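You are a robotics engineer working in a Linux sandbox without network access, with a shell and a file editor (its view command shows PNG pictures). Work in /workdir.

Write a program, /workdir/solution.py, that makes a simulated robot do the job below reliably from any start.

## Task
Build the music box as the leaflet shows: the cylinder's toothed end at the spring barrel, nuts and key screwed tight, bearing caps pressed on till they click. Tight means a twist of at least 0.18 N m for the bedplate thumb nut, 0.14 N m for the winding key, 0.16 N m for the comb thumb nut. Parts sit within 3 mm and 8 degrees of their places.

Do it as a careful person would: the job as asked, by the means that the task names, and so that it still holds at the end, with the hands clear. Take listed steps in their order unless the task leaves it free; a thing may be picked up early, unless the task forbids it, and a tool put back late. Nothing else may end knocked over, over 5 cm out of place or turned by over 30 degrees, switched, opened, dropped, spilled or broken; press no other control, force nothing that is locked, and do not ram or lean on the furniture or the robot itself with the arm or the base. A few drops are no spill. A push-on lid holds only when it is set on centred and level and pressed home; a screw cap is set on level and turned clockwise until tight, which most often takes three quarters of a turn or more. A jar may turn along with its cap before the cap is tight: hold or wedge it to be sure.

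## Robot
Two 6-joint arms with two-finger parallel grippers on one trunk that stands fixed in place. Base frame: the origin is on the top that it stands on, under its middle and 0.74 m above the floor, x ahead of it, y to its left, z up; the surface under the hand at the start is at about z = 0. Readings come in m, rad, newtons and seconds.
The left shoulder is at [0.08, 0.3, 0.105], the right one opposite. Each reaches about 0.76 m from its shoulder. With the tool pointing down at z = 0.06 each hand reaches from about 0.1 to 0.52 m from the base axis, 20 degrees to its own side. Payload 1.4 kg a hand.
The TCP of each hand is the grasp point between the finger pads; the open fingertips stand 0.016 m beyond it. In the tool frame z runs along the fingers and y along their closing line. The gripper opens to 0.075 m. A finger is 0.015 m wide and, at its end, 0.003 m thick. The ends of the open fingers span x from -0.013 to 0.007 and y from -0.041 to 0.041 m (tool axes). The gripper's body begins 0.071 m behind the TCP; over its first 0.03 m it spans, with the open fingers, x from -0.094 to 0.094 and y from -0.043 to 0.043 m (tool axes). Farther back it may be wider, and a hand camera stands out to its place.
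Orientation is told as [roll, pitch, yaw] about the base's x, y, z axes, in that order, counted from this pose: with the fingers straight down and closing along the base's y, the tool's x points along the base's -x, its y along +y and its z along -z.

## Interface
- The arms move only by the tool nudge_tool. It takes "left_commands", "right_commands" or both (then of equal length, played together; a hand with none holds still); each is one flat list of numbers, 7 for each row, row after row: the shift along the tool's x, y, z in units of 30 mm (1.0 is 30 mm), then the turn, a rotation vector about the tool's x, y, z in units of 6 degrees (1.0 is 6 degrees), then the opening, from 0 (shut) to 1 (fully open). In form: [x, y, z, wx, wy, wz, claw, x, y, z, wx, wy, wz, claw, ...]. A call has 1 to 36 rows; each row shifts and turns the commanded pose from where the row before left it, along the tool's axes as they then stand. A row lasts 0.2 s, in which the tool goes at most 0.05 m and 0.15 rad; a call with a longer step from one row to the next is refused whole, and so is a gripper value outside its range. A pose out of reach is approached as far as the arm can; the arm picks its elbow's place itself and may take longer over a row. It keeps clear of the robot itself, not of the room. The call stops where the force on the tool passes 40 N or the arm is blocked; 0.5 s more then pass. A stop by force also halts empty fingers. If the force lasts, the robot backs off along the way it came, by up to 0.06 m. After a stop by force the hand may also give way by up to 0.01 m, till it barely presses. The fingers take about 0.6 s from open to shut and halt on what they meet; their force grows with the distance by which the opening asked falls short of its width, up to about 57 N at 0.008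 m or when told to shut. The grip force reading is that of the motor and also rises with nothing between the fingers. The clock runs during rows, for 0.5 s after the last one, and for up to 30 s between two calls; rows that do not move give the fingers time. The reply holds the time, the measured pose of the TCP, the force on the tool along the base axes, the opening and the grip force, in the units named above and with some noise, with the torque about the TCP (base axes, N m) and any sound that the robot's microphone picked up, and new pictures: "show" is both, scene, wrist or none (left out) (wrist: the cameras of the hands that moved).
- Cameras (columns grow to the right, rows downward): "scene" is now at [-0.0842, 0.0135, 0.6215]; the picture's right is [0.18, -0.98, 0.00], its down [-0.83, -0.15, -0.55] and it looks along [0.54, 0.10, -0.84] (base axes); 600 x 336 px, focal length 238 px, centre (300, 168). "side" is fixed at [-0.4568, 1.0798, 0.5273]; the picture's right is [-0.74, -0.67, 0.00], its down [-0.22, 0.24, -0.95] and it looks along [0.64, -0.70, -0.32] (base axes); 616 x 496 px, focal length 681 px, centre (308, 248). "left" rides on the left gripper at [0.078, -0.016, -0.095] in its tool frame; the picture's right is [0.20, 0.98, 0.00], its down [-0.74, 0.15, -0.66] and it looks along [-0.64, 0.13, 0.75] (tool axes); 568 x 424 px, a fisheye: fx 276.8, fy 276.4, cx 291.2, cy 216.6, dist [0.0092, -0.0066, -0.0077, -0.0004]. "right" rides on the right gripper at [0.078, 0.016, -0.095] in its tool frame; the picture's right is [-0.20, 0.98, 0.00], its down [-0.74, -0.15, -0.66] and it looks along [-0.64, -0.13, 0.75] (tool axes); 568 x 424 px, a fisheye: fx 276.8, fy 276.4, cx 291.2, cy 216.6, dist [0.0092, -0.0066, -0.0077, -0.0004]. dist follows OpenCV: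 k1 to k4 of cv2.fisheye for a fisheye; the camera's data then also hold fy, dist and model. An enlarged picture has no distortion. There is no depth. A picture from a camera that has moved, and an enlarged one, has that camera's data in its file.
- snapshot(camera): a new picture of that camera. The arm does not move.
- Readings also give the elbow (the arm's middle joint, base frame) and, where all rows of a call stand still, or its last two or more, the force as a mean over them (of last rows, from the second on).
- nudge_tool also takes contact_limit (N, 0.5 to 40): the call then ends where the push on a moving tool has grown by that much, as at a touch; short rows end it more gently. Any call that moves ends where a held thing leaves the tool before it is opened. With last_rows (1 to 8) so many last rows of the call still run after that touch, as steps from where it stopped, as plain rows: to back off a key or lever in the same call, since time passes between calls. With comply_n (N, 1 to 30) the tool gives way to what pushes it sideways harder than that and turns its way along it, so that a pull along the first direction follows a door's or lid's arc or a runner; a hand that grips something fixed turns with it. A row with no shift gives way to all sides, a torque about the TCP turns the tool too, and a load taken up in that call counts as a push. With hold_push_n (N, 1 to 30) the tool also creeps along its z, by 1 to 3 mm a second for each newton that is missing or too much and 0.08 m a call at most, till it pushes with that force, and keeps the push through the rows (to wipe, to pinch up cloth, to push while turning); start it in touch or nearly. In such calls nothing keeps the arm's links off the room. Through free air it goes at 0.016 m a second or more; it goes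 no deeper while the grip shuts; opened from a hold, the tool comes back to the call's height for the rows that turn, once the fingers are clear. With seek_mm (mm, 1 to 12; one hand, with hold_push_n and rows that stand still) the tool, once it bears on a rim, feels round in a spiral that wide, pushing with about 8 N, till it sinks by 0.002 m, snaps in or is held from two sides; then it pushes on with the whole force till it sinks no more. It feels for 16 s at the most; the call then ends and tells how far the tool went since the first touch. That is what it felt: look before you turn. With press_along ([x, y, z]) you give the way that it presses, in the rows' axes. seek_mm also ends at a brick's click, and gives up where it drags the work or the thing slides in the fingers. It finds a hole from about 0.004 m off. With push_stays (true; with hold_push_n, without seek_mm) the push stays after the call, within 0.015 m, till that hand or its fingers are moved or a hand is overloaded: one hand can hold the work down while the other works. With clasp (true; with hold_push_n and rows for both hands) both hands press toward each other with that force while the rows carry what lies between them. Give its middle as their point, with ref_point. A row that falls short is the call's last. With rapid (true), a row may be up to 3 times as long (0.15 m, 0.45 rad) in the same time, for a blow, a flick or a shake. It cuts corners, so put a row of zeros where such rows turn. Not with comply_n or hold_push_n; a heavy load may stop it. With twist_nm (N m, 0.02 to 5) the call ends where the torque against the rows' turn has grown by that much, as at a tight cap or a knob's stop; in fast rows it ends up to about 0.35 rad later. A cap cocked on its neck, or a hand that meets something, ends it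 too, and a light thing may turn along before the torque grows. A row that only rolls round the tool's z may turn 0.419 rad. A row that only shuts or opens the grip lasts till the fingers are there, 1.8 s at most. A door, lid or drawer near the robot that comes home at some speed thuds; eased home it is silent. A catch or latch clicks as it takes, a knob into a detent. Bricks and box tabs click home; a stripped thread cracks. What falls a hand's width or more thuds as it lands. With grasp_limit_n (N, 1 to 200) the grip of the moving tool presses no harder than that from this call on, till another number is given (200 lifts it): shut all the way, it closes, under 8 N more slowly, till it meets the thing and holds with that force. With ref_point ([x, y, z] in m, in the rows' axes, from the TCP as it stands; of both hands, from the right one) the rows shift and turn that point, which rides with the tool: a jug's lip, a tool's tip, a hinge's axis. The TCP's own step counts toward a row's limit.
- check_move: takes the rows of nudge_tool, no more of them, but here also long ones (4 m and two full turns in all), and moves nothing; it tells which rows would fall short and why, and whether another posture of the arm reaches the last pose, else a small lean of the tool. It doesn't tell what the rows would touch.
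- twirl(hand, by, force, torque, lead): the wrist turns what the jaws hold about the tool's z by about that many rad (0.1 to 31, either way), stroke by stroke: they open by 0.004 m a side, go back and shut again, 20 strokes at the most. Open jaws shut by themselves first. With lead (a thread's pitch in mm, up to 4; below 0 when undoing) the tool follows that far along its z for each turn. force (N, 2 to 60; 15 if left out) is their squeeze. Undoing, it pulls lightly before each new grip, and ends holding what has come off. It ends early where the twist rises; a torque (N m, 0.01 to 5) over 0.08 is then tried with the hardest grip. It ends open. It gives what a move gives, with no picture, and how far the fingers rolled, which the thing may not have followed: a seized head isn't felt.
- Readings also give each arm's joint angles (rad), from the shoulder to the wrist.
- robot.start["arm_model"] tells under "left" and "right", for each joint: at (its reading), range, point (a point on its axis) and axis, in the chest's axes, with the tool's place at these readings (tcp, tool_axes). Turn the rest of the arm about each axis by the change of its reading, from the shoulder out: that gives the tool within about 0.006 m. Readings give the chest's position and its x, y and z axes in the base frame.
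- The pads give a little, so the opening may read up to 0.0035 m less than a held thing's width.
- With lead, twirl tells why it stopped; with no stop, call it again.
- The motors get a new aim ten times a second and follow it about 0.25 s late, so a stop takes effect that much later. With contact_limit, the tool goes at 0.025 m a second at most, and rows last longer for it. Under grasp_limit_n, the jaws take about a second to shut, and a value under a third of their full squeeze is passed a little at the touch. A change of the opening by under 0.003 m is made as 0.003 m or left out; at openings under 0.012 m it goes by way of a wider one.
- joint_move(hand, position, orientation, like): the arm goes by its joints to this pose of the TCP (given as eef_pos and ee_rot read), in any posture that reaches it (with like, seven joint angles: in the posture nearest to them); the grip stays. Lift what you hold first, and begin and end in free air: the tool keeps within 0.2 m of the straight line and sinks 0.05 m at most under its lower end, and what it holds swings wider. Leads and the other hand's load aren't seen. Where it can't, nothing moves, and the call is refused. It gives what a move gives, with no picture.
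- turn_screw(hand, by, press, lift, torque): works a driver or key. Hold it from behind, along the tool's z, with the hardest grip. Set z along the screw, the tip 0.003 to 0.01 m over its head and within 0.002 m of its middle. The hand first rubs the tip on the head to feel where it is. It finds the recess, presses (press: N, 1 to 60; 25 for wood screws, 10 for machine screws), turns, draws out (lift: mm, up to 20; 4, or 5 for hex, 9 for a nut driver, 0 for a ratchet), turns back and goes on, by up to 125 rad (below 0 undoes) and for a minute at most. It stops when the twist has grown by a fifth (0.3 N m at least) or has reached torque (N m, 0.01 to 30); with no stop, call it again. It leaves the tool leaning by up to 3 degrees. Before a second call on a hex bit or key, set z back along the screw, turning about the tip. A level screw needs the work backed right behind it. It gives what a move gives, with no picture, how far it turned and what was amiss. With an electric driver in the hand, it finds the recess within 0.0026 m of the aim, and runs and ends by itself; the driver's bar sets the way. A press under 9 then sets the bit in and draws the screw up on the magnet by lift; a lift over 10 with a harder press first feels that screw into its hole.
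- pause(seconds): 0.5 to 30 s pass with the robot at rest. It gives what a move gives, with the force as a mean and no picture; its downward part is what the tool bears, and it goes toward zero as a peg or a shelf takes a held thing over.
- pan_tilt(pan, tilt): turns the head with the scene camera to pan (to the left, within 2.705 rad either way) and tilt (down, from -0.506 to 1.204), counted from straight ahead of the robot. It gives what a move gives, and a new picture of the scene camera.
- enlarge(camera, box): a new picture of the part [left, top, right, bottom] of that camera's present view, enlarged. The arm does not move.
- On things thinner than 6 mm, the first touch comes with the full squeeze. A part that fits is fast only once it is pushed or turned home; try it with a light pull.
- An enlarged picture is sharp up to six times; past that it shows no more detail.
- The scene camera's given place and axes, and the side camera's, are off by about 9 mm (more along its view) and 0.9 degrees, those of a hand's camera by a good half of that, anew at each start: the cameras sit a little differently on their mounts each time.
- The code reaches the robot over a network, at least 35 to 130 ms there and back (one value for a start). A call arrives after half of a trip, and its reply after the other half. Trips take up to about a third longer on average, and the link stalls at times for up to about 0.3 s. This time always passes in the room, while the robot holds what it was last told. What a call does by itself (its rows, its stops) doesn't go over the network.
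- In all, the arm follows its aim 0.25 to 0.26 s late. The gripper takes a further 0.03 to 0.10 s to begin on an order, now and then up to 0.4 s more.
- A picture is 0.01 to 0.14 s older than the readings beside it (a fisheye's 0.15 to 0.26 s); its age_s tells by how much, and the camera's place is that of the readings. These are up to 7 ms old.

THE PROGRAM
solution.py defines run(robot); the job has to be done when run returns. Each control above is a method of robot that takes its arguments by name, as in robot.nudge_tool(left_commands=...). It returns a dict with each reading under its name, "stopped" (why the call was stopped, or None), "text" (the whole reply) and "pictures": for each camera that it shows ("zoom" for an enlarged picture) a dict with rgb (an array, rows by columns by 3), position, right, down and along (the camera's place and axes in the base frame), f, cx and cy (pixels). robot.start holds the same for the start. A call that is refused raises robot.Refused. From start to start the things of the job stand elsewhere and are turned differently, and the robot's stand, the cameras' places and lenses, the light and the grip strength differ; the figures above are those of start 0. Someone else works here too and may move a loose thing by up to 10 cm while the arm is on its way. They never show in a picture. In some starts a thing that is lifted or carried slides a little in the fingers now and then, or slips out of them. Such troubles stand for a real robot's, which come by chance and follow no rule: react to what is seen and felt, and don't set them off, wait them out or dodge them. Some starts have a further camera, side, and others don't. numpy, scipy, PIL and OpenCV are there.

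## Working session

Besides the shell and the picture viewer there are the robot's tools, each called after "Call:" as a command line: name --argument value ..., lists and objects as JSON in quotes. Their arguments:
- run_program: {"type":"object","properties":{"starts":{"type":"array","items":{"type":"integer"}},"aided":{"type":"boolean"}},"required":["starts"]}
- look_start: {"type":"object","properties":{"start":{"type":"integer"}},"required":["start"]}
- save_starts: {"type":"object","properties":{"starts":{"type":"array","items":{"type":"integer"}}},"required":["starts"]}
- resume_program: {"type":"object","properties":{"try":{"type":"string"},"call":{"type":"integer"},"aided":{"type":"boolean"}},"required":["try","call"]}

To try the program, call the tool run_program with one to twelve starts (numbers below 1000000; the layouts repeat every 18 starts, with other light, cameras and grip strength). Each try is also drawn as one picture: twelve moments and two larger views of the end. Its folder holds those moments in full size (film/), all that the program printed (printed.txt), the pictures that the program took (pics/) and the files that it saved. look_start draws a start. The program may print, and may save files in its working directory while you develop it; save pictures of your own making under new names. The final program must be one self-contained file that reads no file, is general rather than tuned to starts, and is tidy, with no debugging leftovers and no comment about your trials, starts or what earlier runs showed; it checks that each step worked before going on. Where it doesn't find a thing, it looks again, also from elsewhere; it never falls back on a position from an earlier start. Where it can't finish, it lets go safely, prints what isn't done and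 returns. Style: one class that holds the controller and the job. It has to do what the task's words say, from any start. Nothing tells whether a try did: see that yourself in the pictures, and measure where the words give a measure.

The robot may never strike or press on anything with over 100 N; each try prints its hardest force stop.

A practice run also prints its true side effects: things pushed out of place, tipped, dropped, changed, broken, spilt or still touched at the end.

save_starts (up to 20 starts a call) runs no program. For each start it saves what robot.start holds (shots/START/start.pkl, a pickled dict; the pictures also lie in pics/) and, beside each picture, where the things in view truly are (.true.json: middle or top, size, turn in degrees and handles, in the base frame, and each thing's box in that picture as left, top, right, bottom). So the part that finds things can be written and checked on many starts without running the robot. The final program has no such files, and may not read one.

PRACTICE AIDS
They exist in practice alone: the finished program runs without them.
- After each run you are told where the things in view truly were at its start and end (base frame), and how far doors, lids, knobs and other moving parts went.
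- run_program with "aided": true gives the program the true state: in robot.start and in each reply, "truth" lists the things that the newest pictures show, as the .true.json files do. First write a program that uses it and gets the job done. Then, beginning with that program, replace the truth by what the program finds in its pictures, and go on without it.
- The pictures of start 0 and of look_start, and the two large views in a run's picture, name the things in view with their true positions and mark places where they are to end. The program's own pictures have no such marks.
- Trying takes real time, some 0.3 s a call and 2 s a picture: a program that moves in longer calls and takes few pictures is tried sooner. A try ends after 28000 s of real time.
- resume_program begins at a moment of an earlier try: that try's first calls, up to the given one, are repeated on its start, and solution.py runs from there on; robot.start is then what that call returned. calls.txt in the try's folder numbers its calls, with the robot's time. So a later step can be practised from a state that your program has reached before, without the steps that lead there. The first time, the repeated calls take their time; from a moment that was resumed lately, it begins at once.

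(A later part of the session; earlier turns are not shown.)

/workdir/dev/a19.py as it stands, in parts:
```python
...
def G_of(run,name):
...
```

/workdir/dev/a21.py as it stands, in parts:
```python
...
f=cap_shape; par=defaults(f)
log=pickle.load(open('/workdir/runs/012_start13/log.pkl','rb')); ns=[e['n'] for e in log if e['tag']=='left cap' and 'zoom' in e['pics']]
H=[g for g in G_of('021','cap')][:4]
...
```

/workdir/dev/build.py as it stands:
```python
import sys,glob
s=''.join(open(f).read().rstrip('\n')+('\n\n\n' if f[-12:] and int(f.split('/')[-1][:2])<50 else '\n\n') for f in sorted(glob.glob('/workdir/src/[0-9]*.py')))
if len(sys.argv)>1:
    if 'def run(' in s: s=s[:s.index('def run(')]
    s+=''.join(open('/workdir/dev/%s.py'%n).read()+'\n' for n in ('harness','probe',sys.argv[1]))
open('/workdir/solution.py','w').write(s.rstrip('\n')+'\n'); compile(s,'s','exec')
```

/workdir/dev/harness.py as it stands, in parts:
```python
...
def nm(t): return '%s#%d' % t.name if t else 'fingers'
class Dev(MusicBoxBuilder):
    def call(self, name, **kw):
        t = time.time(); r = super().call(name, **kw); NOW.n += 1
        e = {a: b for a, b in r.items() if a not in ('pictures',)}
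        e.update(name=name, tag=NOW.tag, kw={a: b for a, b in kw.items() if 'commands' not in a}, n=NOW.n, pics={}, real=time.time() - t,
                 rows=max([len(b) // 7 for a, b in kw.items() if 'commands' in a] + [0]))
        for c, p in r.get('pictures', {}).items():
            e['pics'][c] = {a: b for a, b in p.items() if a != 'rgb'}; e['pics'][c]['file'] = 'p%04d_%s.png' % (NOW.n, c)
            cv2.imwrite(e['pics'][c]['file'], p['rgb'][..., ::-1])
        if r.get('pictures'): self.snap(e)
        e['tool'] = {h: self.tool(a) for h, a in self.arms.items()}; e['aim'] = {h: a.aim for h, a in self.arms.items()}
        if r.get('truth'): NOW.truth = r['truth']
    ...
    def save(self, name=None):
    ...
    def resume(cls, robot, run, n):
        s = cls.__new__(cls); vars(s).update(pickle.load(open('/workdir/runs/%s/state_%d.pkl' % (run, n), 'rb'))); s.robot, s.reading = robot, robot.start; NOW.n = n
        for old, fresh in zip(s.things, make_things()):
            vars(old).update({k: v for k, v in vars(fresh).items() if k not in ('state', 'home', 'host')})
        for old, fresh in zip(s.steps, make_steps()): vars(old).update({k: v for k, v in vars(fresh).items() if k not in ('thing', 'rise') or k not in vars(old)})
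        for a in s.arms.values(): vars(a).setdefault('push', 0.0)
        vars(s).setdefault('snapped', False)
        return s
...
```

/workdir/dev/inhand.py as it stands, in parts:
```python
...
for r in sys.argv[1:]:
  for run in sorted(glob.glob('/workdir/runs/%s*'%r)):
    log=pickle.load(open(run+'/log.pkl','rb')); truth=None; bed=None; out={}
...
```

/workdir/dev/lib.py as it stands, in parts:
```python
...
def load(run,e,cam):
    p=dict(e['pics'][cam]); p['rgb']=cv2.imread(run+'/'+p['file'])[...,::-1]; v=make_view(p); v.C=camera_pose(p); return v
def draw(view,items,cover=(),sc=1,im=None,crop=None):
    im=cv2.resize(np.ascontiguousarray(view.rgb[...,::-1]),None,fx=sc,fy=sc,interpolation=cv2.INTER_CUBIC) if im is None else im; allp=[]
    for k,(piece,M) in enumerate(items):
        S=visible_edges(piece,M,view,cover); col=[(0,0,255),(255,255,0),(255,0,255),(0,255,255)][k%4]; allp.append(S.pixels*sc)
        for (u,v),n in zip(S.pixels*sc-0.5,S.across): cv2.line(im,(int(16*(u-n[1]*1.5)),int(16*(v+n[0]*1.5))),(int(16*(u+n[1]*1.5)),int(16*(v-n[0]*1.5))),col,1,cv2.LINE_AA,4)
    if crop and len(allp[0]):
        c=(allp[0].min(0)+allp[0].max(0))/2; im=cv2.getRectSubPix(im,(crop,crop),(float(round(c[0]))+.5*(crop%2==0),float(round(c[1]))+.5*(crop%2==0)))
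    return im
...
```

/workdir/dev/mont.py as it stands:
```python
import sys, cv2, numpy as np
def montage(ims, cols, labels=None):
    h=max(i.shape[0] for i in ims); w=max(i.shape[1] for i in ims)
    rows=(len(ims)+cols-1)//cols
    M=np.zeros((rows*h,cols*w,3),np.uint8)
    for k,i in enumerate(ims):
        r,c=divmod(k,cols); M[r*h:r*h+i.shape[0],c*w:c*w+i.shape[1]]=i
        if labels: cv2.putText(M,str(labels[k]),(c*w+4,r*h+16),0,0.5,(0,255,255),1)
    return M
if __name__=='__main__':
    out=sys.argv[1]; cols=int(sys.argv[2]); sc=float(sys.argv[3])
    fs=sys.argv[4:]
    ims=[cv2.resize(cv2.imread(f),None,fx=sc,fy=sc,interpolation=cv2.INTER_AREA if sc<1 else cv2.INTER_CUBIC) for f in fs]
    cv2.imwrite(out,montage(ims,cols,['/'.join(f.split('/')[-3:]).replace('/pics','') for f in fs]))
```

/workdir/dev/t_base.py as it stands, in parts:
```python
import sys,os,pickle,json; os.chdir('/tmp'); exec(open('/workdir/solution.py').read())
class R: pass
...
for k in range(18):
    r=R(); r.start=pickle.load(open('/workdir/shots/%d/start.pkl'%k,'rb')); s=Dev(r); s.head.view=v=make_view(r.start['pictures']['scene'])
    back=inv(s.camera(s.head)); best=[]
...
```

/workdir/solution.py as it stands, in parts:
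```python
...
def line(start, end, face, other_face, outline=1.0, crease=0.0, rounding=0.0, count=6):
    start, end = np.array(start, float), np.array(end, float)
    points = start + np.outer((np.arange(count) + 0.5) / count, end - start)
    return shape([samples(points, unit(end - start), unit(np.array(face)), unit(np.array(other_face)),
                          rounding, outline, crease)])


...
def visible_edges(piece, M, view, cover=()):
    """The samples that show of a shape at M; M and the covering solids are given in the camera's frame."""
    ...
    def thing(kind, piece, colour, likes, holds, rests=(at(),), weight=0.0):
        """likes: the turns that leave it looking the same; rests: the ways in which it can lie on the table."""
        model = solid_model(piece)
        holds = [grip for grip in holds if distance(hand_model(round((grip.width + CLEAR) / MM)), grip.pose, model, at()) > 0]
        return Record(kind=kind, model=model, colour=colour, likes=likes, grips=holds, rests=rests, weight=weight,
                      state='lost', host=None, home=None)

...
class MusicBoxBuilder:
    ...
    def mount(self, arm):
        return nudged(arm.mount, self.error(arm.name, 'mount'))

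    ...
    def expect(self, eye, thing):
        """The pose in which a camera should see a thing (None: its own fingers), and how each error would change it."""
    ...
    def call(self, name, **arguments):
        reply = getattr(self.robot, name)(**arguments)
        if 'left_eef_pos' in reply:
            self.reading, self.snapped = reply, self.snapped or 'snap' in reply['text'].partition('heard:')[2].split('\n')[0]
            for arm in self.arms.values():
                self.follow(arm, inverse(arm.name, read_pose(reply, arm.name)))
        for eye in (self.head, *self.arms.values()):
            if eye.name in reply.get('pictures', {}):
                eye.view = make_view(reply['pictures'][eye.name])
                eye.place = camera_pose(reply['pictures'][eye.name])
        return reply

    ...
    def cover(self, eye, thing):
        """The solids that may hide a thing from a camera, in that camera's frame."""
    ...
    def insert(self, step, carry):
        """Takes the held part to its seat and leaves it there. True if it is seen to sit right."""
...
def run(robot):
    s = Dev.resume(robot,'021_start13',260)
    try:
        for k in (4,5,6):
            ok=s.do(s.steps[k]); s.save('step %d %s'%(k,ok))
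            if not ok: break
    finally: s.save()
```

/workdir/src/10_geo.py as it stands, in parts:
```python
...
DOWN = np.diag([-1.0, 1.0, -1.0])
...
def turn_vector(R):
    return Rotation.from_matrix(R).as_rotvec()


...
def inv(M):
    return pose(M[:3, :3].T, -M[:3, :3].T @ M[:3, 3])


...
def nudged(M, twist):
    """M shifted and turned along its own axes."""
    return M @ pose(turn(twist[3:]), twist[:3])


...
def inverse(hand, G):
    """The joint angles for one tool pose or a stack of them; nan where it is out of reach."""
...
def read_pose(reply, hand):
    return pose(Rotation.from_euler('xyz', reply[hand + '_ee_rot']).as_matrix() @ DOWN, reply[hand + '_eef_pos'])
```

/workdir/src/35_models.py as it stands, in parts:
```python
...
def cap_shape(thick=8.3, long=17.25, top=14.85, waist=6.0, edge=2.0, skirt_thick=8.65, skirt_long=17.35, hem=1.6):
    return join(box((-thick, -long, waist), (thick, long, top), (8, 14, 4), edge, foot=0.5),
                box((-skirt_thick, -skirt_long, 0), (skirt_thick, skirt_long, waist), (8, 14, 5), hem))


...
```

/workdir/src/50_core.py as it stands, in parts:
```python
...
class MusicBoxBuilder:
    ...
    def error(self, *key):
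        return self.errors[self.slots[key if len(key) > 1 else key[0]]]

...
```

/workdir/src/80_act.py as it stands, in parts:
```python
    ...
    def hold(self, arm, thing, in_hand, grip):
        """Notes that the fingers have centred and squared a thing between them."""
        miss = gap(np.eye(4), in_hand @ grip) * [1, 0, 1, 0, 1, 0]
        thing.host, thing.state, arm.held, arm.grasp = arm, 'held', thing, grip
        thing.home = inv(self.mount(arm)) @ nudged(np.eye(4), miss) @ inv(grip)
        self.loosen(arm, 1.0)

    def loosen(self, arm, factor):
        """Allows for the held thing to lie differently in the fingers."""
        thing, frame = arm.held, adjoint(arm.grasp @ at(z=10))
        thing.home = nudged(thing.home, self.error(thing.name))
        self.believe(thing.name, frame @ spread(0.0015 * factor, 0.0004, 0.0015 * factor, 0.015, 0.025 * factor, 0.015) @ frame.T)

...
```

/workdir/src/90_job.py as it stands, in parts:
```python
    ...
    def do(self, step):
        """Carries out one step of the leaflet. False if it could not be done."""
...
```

Call:
resume_program --try "021_start13" --call 260 --aided true

```text
start 13: the program ran to its end; ended at 499 s after 86 calls; force stops 0; side effects: none; picture: runs/024_start13/film.png
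truly, at the start (base frame, m): bedplate middle [0.47, 0.385, 0.026], turned -90.0 degrees; spring barrel middle [0.325, 0.488, 0.012], turned -151.0 degrees; pinned cylinder middle [0.495, -0.203, 0.018], turned -83.0 degrees; steel comb middle [0.388, -0.162, 0.006], turned -110.0 degrees; governor middle [0.208, -0.264, 0.024], turned 76.0 degrees; governor fan middle [0.156, 0.028, 0.007], turned -105.0 degrees; large bell middle [0.313, -0.282, 0.013], turned -112.0 degrees; middle bell middle [0.593, -0.409, 0.013], turned -107.0 degrees; small bell middle [0.228, 0.009, 0.013], turned 158.0 degrees; bedplate thumb nut middle [0.358, 0.271, 0.009], turned 93.0 degrees; bedplate thumb nut middle [0.291, 0.421, 0.009], turned -2.0 degrees; winding key middle [0.269, 0.277, 0.007], turned -102.0 degrees; bearing cap middle [0.216, 0.346, 0.008], turned -38.0 degrees; bearing cap middle [0.171, 0.442, 0.008], turned -92.0 degrees; comb thumb nut middle [0.411, -0.312, 0.009], turned 144.0 degrees; comb thumb nut middle [0.409, -0.422, 0.009], turned 104.0 degrees
truly, at the end (base frame, m): bedplate middle [0.375, 0.08, 0.055], turned -90.0 degrees; spring barrel middle [0.325, 0.488, 0.012], turned -151.0 degrees; pinned cylinder middle [0.389, 0.08, 0.058], turned -90.0 degrees; steel comb middle [0.349, 0.08, 0.063], turned -90.0 degrees; governor middle [0.208, -0.264, 0.024], turned 76.0 degrees; governor fan middle [0.156, 0.028, 0.007], turned -105.0 degrees; large bell middle [0.313, -0.282, 0.013], turned -112.0 degrees; middle bell middle [0.593, -0.409, 0.013], turned -107.0 degrees; small bell middle [0.228, 0.009, 0.013], turned 158.0 degrees; bedplate thumb nut middle [0.358, 0.271, 0.009], turned 93.0 degrees; bedplate thumb nut middle [0.338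, 0.18, 0.043], turned -83.0 degrees; winding key middle [0.269, 0.277, 0.007], turned -102.0 degrees; bearing cap middle [0.388, 0.014, 0.076], turned -92.0 degrees; bearing cap middle [0.388, 0.146, 0.076], turned -89.0 degrees; comb thumb nut middle [0.411, -0.312, 0.009], turned 144.0 degrees; comb thumb nut middle [0.409, -0.422, 0.009], turned 104.0 degrees
```

```bash
cd /workdir && cat runs/024*/trace.txt | cut -c1-170 | grep -v 'see . b'; cd dev; python3 inhand.py 024
```

```text
[260] plan cap#12 0.0s left lean 0 -> [0.39 0.14 0.07];
[263]   see l cap#12 0.98 n148 s2.3 [-2.7  1.5  2.2 -0.5  7.5 -1.8]
[264]   settle 1 calls 0.2 [0.4 0.2 0.6]
[265]   settle 0 calls 0.8 [-0.7 -0.9  0.5]
[268]   see l cap#12 0.63 n115 s1.6 [ 0.1 -1.5  0.8 22.4 -5.7  5.1]
[268] took True 0.0342 [-1.2  0.1 -2.6]
[270]   see l cap#12 0.72 n89 s0.6 [ 0.1  0.1 -0.2 -2.7  1.3  2.5]
[274]   settle 4 calls 1.0 [-0.   0.4 -0.8]
[276]   see l cap#12 0.89 n73 s0.6 [ 0.  -0.2  0.2 -6.2 -0.4  0.6]
[277]   settle 1 calls 0.5 [ 0.   0.3 -0.6]
[279]   see l cap#12 0.91 n73 s0.4 [ 0.  -0.1  0.1 -5.6 -0.1  0.2]
[279]   settle 0 calls 0.5 [-0.1  0.3 -0.5]
[280] lower True [  0.3   0.    9.4 -10.7 -11.2  16.5] -> [ 0.2 -0.1  6.  -8.2 -4.3 20.3] [-0.7  1.4  2.1]
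[281] TEXT heard: snap
[281]   bear 6: 0.1 [-0.8  1.2  6.8]
[282]   bear 0: 0.6 [-0.1  1.   2.5]
[285]   see l cap#12 0.98 n121 s1.8 [ 0.1 -0.7 -2.4  0.5  2.1 21.9]
[285] sits True [0.72 0.13 1.82] [0. 1.]
[285] CHECKPOINT step 4 True clock 414.4 real 37
[285] plan cap#9 0.0s left lean 10 -> [0.39 0.01 0.07];
[287]   see l cap#9 1.00 n156 s1.4 [-1.8  1.5  0.9 -0.3  6.4 -2.2]
[288]   settle 1 calls 0.4 [-0.8 -0.3 -0.1]
[289]   settle 0 calls 1.0 [-1.1  0.8  1. ]
[292]   see l cap#9 0.93 n80 s0.6 [ -0.1  -0.    0.4  -8.7 -10.2  -0.3]
[292] took True 0.0342 [ 0.9  1.7 -3.5]
[294]   see l cap#9 0.93 n80 s0.5 [-0.1  0.1  0.   7.3 -1.4 -1.7]
[299]   settle 5 calls 1.8 [ 0.2 -0.7  0.4]
[301]   see l cap#9 0.91 n80 s0.3 [-0.   0.1  0.   4.3  0.3 -0.7]
[306]   settle 5 calls 1.9 [-0. -1. -0.]
[307] lower True [  0.1  -0.5   9.8  29.8  -4.3 -18.2] -> [  0.6  -0.    6.3  36.2   0.7 -21.4] [-2.2  2.3  1.2]
[308] TEXT heard: snap
[308]   bear 6: 0.8 [-1.   1.1  4.7]
[309]   bear 0: 1.5 [-2.9  2.7  0.2]
[312]   see l cap#9 0.98 n121 s2.1 [  0.1   0.8  -2.5  -5.5 -10.4 -25.4]
[312] sits True [-0.89  0.09  1.67] [-4. -8.]
[312] CHECKPOINT step 5 True clock 450.1 real 73
[312] plan comb#3 0.0s right lean 20 -> [0.34 0.08 0.06];
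[315]   see r comb#3 0.94 n234 s1.5 [ 0.3 -2.4 -1.4  0.8 -1.5  6.2]
[317]   see r comb#3 0.92 n233 s0.6 [-0.6 -0.1  0.1 -1.7  0.9  1.9]
[318]   settle 1 calls 0.5 [ 0.7 -0.3  1.6]
[322]   settle 3 calls 2.5 [ 1.5 -2.9  0.9]
[325]   see r comb#3 0.88 n163 s2.3 [ -1.1  -0.7  -0.6 -15.8   6.2 -14.5]
[325] took True 0.0215 [ 0.  -0.1 -5.9]
[327]   see r comb#3 0.85 n162 s0.5 [-0.1  0.1 -0.1 -1.2  0.6  1.5]
[332]   settle 5 calls 2.0 [0.8 0.1 1.1]
[334]   see r comb#3 0.87 n162 s0.6 [-0.1  0.1 -0.  -0.   2.3  1.1]
[339]   settle 5 calls 1.5 [0.5 0.5 1.7]
[342]   bear 3: 0.1 [4.4 5.  0.5]
[342] lower True [  0.9   0.8  29.9  13.2 -15.1   1.1] -> [ 0.7  0.3  0.1  2.5 -6.4 -2.3] [4.4 5.  0.5]
[343]   bear 0: 0.7 [ 1.6  1.  -2.7]
[346]   see r comb#3 0.96 n150 s1.0 [ 0.6  0.7 -0.4  7.7 -0.1 -1.9]
[346] sits True [-0.63  0.56 -0.35] [ 7. -0.]
[346] CHECKPOINT step 6 True clock 498.7 real 116
/024_start13 (('cap', 12), 'left') 3 true-est [ 1.6 -0.2 -0.7  0.3] sd [0.3 0.  0.2 0.2]
/024_start13 (('cap', 9), 'left') 2 true-est [ 0.3 -1.7 -1.4  2.2] sd [0.1 0.  0.1 0.1]
/024_start13 (('comb', 3), 'right') 2 true-est [-0.2 -0.4 -0.2 -0.2] sd [0.3 0.  0.1 0.1]
```

```bash
cd /workdir/dev && cat > a22.py <<'E'
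from a18 import *
from a19 import G_of
G=[g for g in G_of('024','cap') if g.e['n'] in (268,279,292,301,285,312)]; ims=[]; P=cap_shape()
for g in G:
    M=g.e['mount']['left']; z=g.views[-1]; print(g.e['n'],(M@g.M)[:3,3]*1e3,turn_vector((M@g.M)[:3,:3]@DOWN)*1e3)
    ims.append(draw(z,[(P,g.M)],(),1.4,crop=600))
cv2.imwrite('/workdir/dev/m1.png',montage(ims,3))
E
python3 a22.py
```

```text
268 [-0.09  1.36 20.55] [ -39.52   -6.44 3137.72]
279 [-0.07  1.34 20.69] [ -13.96   -3.87 3137.85]
285 [-0.28 -0.92 50.03] [ -28.01  -13.88 3131.74]
292 [ 1.76 -0.03 21.37] [  1.09 165.44   1.9 ]
301 [ 1.9  -0.1  21.33] [  1.95 178.49   3.19]
312 [ 3.85  1.42 51.9 ] [-12.83 123.29   0.15]
```

View /workdir/dev/m1.png

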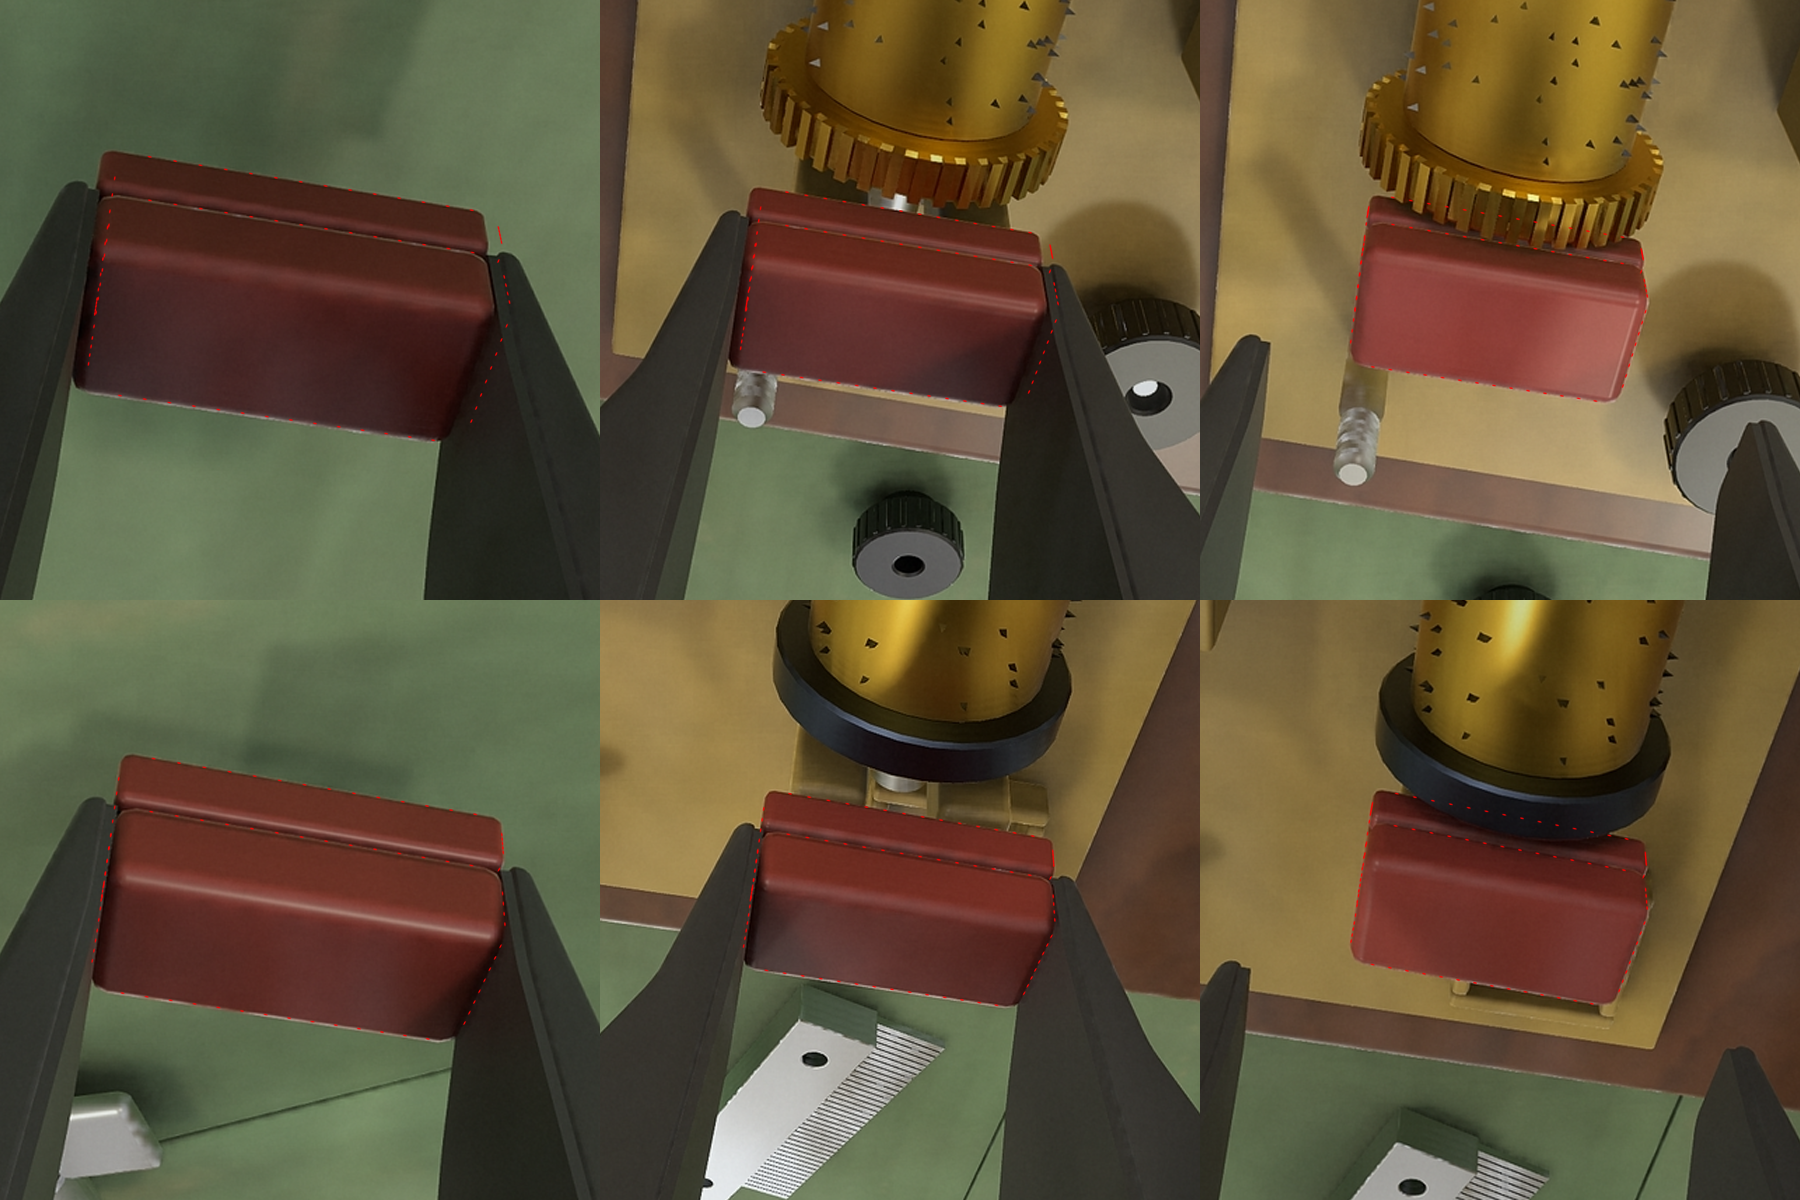

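```bash
cd /workdir/dev && cat > replay.py <<'E'
"""exec'd helper: Replay(run) feeds logged replies to the present solution.py (open loop)."""
import sys,os,pickle,json,glob
os.makedirs('/tmp/rp',exist_ok=True); os.chdir('/tmp/rp'); sys.path.insert(0,'/workdir/dev')
exec(compile(open('/workdir/solution.py').read(),'solution.py','exec'))
from mont import montage
class Diverged(Exception): pass
class Replay:
    class Refused(Exception): pass
    def __init__(s,run,start=None,stop=10**9):
        s.dir=sorted(glob.glob('/workdir/runs/%s*'%run))[0]; s.log=pickle.load(open(s.dir+'/log.pkl','rb')); s.k=0; s.stop=stop
        if start is None: s.start=pickle.load(open(s.dir+'/start.pkl','rb'))
        else:
            s.start=[e for e in s.log if e['n']<=start and 'left_eef_pos' in e][-1]; s.k=[e['n'] for e in s.log].index(start)+1
    def reply(s,e):
        return dict(e,pictures={c:dict(p,rgb=cv2.imread(s.dir+'/'+p['file'])[...,::-1].copy()) for c,p in e['pics'].items()})
    def __getattr__(s,name):
        def call(**kw):
            e=s.log[s.k]; s.k+=1
            if e['name']!=name or e['n']>s.stop: raise Diverged('%d: %s vs logged %s'%(e['n'],name,e['name']))
            return s.reply(e)
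        return call
def draw(view,items,cover=(),sc=1,crop=None):
    im=cv2.resize(np.ascontiguousarray(view.rgb[...,::-1]),None,fx=sc,fy=sc,interpolation=cv2.INTER_CUBIC); allp=[]
    for k,(piece,M) in enumerate(items):
        S=visible_edges(piece,M,view,cover); col=[(0,0,255),(255,255,0),(255,0,255),(0,255,255)][k%4]; allp.append(S.pixels*sc)
        for (u,v),n in zip(S.pixels*sc-0.5,S.across): cv2.line(im,(int(16*(u-n[1]*1.5)),int(16*(v+n[0]*1.5))),(int(16*(u+n[1]*1.5)),int(16*(v-n[0]*1.5))),col,1,cv2.LINE_AA,4)
    if crop and len(allp[0]):
        c=(allp[0].min(0)+allp[0].max(0))/2; im=cv2.getRectSubPix(im,(crop,crop),(float(round(c[0]))+.5,float(round(c[1]))+.5))
    return im
E
python3 - <<'E'
s=open('/workdir/dev/harness.py').read()
s=s.replace("class Dev(MusicBoxBuilder):\n","class Dev(MusicBoxBuilder):\n    def __init__(self, robot):\n        pickle.dump(robot.start, open('start.pkl', 'wb')); super().__init__(robot)\n")
s=s.replace("s.robot, s.reading = robot, robot.start; NOW.n = n","s.robot, s.reading = robot, robot.start; NOW.n = n; pickle.dump(robot.start, open('start.pkl', 'wb'))")
open('/workdir/dev/harness.py','w').write(s)
E
cat > b1.py <<'E'
exec(open('/workdir/dev/replay.py').read())
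r=Replay.__new__(Replay); r.dir=glob.glob('/workdir/runs/024*')[0]; r.log=pickle.load(open(r.dir+'/log.pkl','rb')); r.k=0; r.stop=268
r.start=[e for e in pickle.load(open(glob.glob('/workdir/runs/021*')[0]+'/log.pkl','rb')) if e['n']<=260 and 'left_eef_pos' in e][-1]
old=Dev.measure
def m(s,eye,thing,close=None,*a):
    if NOW.n==268:
        seen,H=s.expect(eye,thing); print('prior',(s.mount(eye)@seen)[:3,3]*1e3,np.sqrt(np.diag(H@s.doubt@H.T))*1e3)
        cov=s.cover(eye,thing); ok=old(s,eye,thing,close,*a); print((s.mount(eye)@s._fit.pose)[:3,3]*1e3)
        cv2.imwrite('/workdir/dev/m1.png',montage([draw(close,[(thing.model,M)],cov,1.4,600) for M in (seen,s._fit.pose)],2)); return ok
    return old(s,eye,thing,close,*a)
Dev.measure=m
try: run(r)
except Diverged as e: print(e)
E
python3 b1.py
```

```text
prior [-1.62  1.56 21.34] [ 1.52  0.43  1.5  15.   25.   15.  ]
[-0.09  1.36 20.55]
269: nudge_tool vs logged nudge_tool
```

```bash
cd /workdir && python3 - <<'E'
s=open('src/80_act.py').read()
s=s.replace("""        thing.home = inv(self.mount(arm)) @ nudged(np.eye(4), miss) @ inv(grip)
        self.loosen(arm, 1.0)""","""        thing.home = inv(self.mount(arm)) @ nudged(np.eye(4), miss) @ inv(grip)
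        self.error(thing.name)[:] = 0
        self.loosen(arm, 1.0)""")
open('src/80_act.py','w').write(s)
E
cat > dev/x_e.py <<'E'
def run(robot):
    s = Dev.resume(robot,'024_start13',346)
    try:
        for k in (7,9,10,11):
            ok=s.do(s.steps[k]); s.save('step %d %s'%(k,ok))
            if not ok: break
    finally: s.save()
E
python3 dev/build.py x_e
```

```text
(no output)
```

Call:
resume_program --try "024_start13" --call 346 --aided true

```text
start 13: the program crashed; ended at 514 s after 10 calls; force stops 0; side effects: mb comb nut2 is still touched; picture: runs/025_start13/film.png
truly, at the start (base frame, m): bedplate middle [0.47, 0.385, 0.026], turned -90.0 degrees; spring barrel middle [0.325, 0.488, 0.012], turned -151.0 degrees; pinned cylinder middle [0.495, -0.203, 0.018], turned -83.0 degrees; steel comb middle [0.388, -0.162, 0.006], turned -110.0 degrees; governor middle [0.208, -0.264, 0.024], turned 76.0 degrees; governor fan middle [0.156, 0.028, 0.007], turned -105.0 degrees; large bell middle [0.313, -0.282, 0.013], turned -112.0 degrees; middle bell middle [0.593, -0.409, 0.013], turned -107.0 degrees; small bell middle [0.228, 0.009, 0.013], turned 158.0 degrees; bedplate thumb nut middle [0.358, 0.271, 0.009], turned 93.0 degrees; bedplate thumb nut middle [0.291, 0.421, 0.009], turned -2.0 degrees; winding key middle [0.269, 0.277, 0.007], turned -102.0 degrees; bearing cap middle [0.216, 0.346, 0.008], turned -38.0 degrees; bearing cap middle [0.171, 0.442, 0.008], turned -92.0 degrees; comb thumb nut middle [0.411, -0.312, 0.009], turned 144.0 degrees; comb thumb nut middle [0.409, -0.422, 0.009], turned 104.0 degrees
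truly, at the end (base frame, m): bedplate middle [0.375, 0.08, 0.055], turned -90.0 degrees; spring barrel middle [0.325, 0.488, 0.012], turned -151.0 degrees; pinned cylinder middle [0.389, 0.08, 0.058], turned -90.0 degrees; steel comb middle [0.349, 0.08, 0.063], turned -90.0 degrees; governor middle [0.208, -0.264, 0.024], turned 76.0 degrees; governor fan middle [0.156, 0.028, 0.007], turned -105.0 degrees; large bell middle [0.313, -0.282, 0.013], turned -112.0 degrees; middle bell middle [0.593, -0.409, 0.013], turned -107.0 degrees; small bell middle [0.228, 0.009, 0.013], turned 158.0 degrees; bedplate thumb nut middle [0.358, 0.271, 0.009], turned 93.0 degrees; bedplate thumb nut middle [0.338, 0.18, 0.043], turned -83.0 degrees; winding key middle [0.269, 0.277, 0.007], turned -102.0 degrees; bearing cap middle [0.388, 0.014, 0.076], turned -92.0 degrees; bearing cap middle [0.388, 0.146, 0.076], turned -89.0 degrees; comb thumb nut middle [0.411, -0.312, 0.009], turned 144.0 degrees; comb thumb nut middle [0.417, -0.421, 0.032], turned 103.0 degrees
Traceback (most recent call last):
  File "solution.py", line 1686, in run
    ok=s.do(s.steps[k]); s.save('step %d %s'%(k,ok))
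  File "solution.py", line 1564, in do
    return self.insert(step, carries[0]) and (not step.torque or self.screw(step))
           ~~~~~~~~~~~^^^^^^^^^^^^^^^^^^
  File "solution.py", line 1432, in insert
    self.travel(arm, shifted(self.seat_pose(step, variant), Z * (step.depth + 0.012)) @ inv(self.in_hand(arm)), look=True)
    ~~~~~~~~~~~^^^^^^^^^^^^^^^^^^^^^^^^^^^^^^^^^^^^^^^^^^^^^^^^^^^^^^^^^^^^^^^^^^^^^^^^^^^^^^^^^^^^^^^^^^^^^^^^^^^^^^^^^^^
  File "solution.py", line 929, in travel
    count = int(np.abs(end - arm.q).max() / 0.06) + 2
            ~~~^^^^^^^^^^^^^^^^^^^^^^^^^^^^^^^^^^
ValueError: cannot convert float NaN to integer
```

```bash
cd /workdir && cat runs/025*/trace.txt | cut -c1-170 | grep -v 'see . b[ae]s\?d\?[ep]'; cd dev; python3 inhand.py 025
```

```text
[346] plan comb nut#13 0.1s right lean 20 -> [0.34 0.12 0.07];
[348]   see r comb nut#13 0.92 n137 s1.0 [ -1.9  -0.4   0.6 -12.2  -1.2  -0.8]
[349]   settle 1 calls 0.6 [ 0.9 -1.2 -0.7]
[353]   settle 3 calls 5.0 [-6.   1.7 -1.8]
[356]   see r comb nut#13 0.78 n98 s1.6 [ -1.9   0.4   0.3 -20.9   0.1  -1.2]
[356] took True 0.0221 [-1.6  0.3 -3. ]
```

```bash
cd /workdir/dev && cat > joints.py <<'E'
"""joints.py run a b: joint readings/aim per call"""
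from lib import *
run=sorted(glob.glob('/workdir/runs/%s*'%sys.argv[1]))[0]; log=pickle.load(open(run+'/log.pkl','rb')); h=sys.argv[4]; pq=None
for e in log:
    if int(sys.argv[2])<=e['n']<=int(sys.argv[3]) and 'left_eef_pos' in e:
        q=inverse(h,read_pose(e,h)); a=inverse(h,e['aim'][h])
        if pq is not None: print('      lead after',((a-pq)*1e3).round(0))
        print(e['n'],'rows',e['rows'],'dq',((q-(q if pq is None else pq))*1e3).round(0),'tcp',(e['tool'][h][:3,3]*1e3).round(1),'F',np.array(e[h+'_wrist_force']), q.round(2) if pq is None else ''); pq=q
E
python3 joints.py 025 347 354 right; python3 joints.py 024 317 323 right; python3 -c "
import pickle
from lib import *
s=pickle.load(open('/workdir/runs/024_start13/state_346.pkl','rb'))
for a in s['arms'].values(): print(a.name,(a.trim*1e3).round(0))"
```

```text
347 rows 29 dq [0. 0. 0. 0. 0. 0.] tcp [ 392.3 -418.6   43.8] F [ 0.2 -0.1  2.5] [-0.33  0.24  1.89  0.71 -0.    0.03]
      lead after [ -3.  14.  11. -22. -10.  -2.]
349 rows 3 dq [ -2.  -1.   6. -24.   7.   8.] tcp [ 396.9 -419.7   43. ] F [ 0.3 -0.1  2.5] 
      lead after [ -1.  15.   5. -20.  12.  23.]
350 rows 3 dq [  3.  59.  22. -50.   4.   2.] tcp [ 397.3 -419.2   19.6] F [-2.2  0.3  7. ] 
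      lead after [  7.  21.   9. -38.  11.  24.]
351 rows 2 dq [-0. -1.  2. -3.  1.  2.] tcp [ 397.5 -419.3   19.5] F [-4.6  0.6  6.1] 
      lead after [  7.  22.   7. -57.  14.  22.]
352 rows 2 dq [ 0.  0. -1.  0. -1. -3.] tcp [ 397.6 -419.4   19.6] F [-2.8 -0.9  5.7] 
      lead after [  7.  22.   8. -67.  15. -11.]
353 rows 1 dq [ 1.  1. -2.  2. -3. -6.] tcp [ 397.9 -419.    19.4] F [-2.9 -0.9  7.2] 
      lead after [  6.  20.  10. -80.  21.  -5.]
354 rows 2 dq [  2.   5.   2. -58.   4.  -1.] tcp [ 410.  -422.9   19.7] F [-1.  -1.   1.2] 
318 rows 2 dq [0. 0. 0. 0. 0. 0.] tcp [ 374.3 -172.    43.7] F [ 0.6 -0.5  2.6] [0.34 0.24 1.88 0.83 0.28 0.86]
      lead after [  5.  14.  18. -21.   6.  -9.]
319 rows 3 dq [ 23.  42.  39. -82. -39. -31.] tcp [ 375.8 -168.7   21.1] F [-0.7 -0.6  4.2] 
      lead after [  8.  15.  23. -46. -23.  -3.]
320 rows 3 dq [  1.   0.   2. -11.   2.   2.] tcp [ 377.4 -167.8   20.8] F [-0.3 -1.   5.5] 
      lead after [  7.  20.  21. -36.  32.  31.]
321 rows 1 dq [-0. -0.  0.  0.  3.  9.] tcp [ 377.6 -167.8   20.8] F [-1.7 -1.6  7. ] 
      lead after [  7.  24.  21. -36.  38.  34.]
322 rows 1 dq [ 1.  2. -2.  2.  5. 13.] tcp [ 377.9 -166.9   20.5] F [-0.5 -1.9  6.6] 
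      lead after [  6.  26.  23. -38.  42.  26.]
323 rows 2 dq [-1.  1. -1. -4. 20.  3.] tcp [ 377.7 -163.7   20.8] F [-2.1 -1.8  6.8] 
left [[ 0.  3. -4. -0. -3.  4.]
 [-0.  0. -2. -1.  3.  8.]]
right [[  1.   9.  14.  -9.  -2.   9.]
 [  1. -25.  21. -26. -11.   1.]]
```

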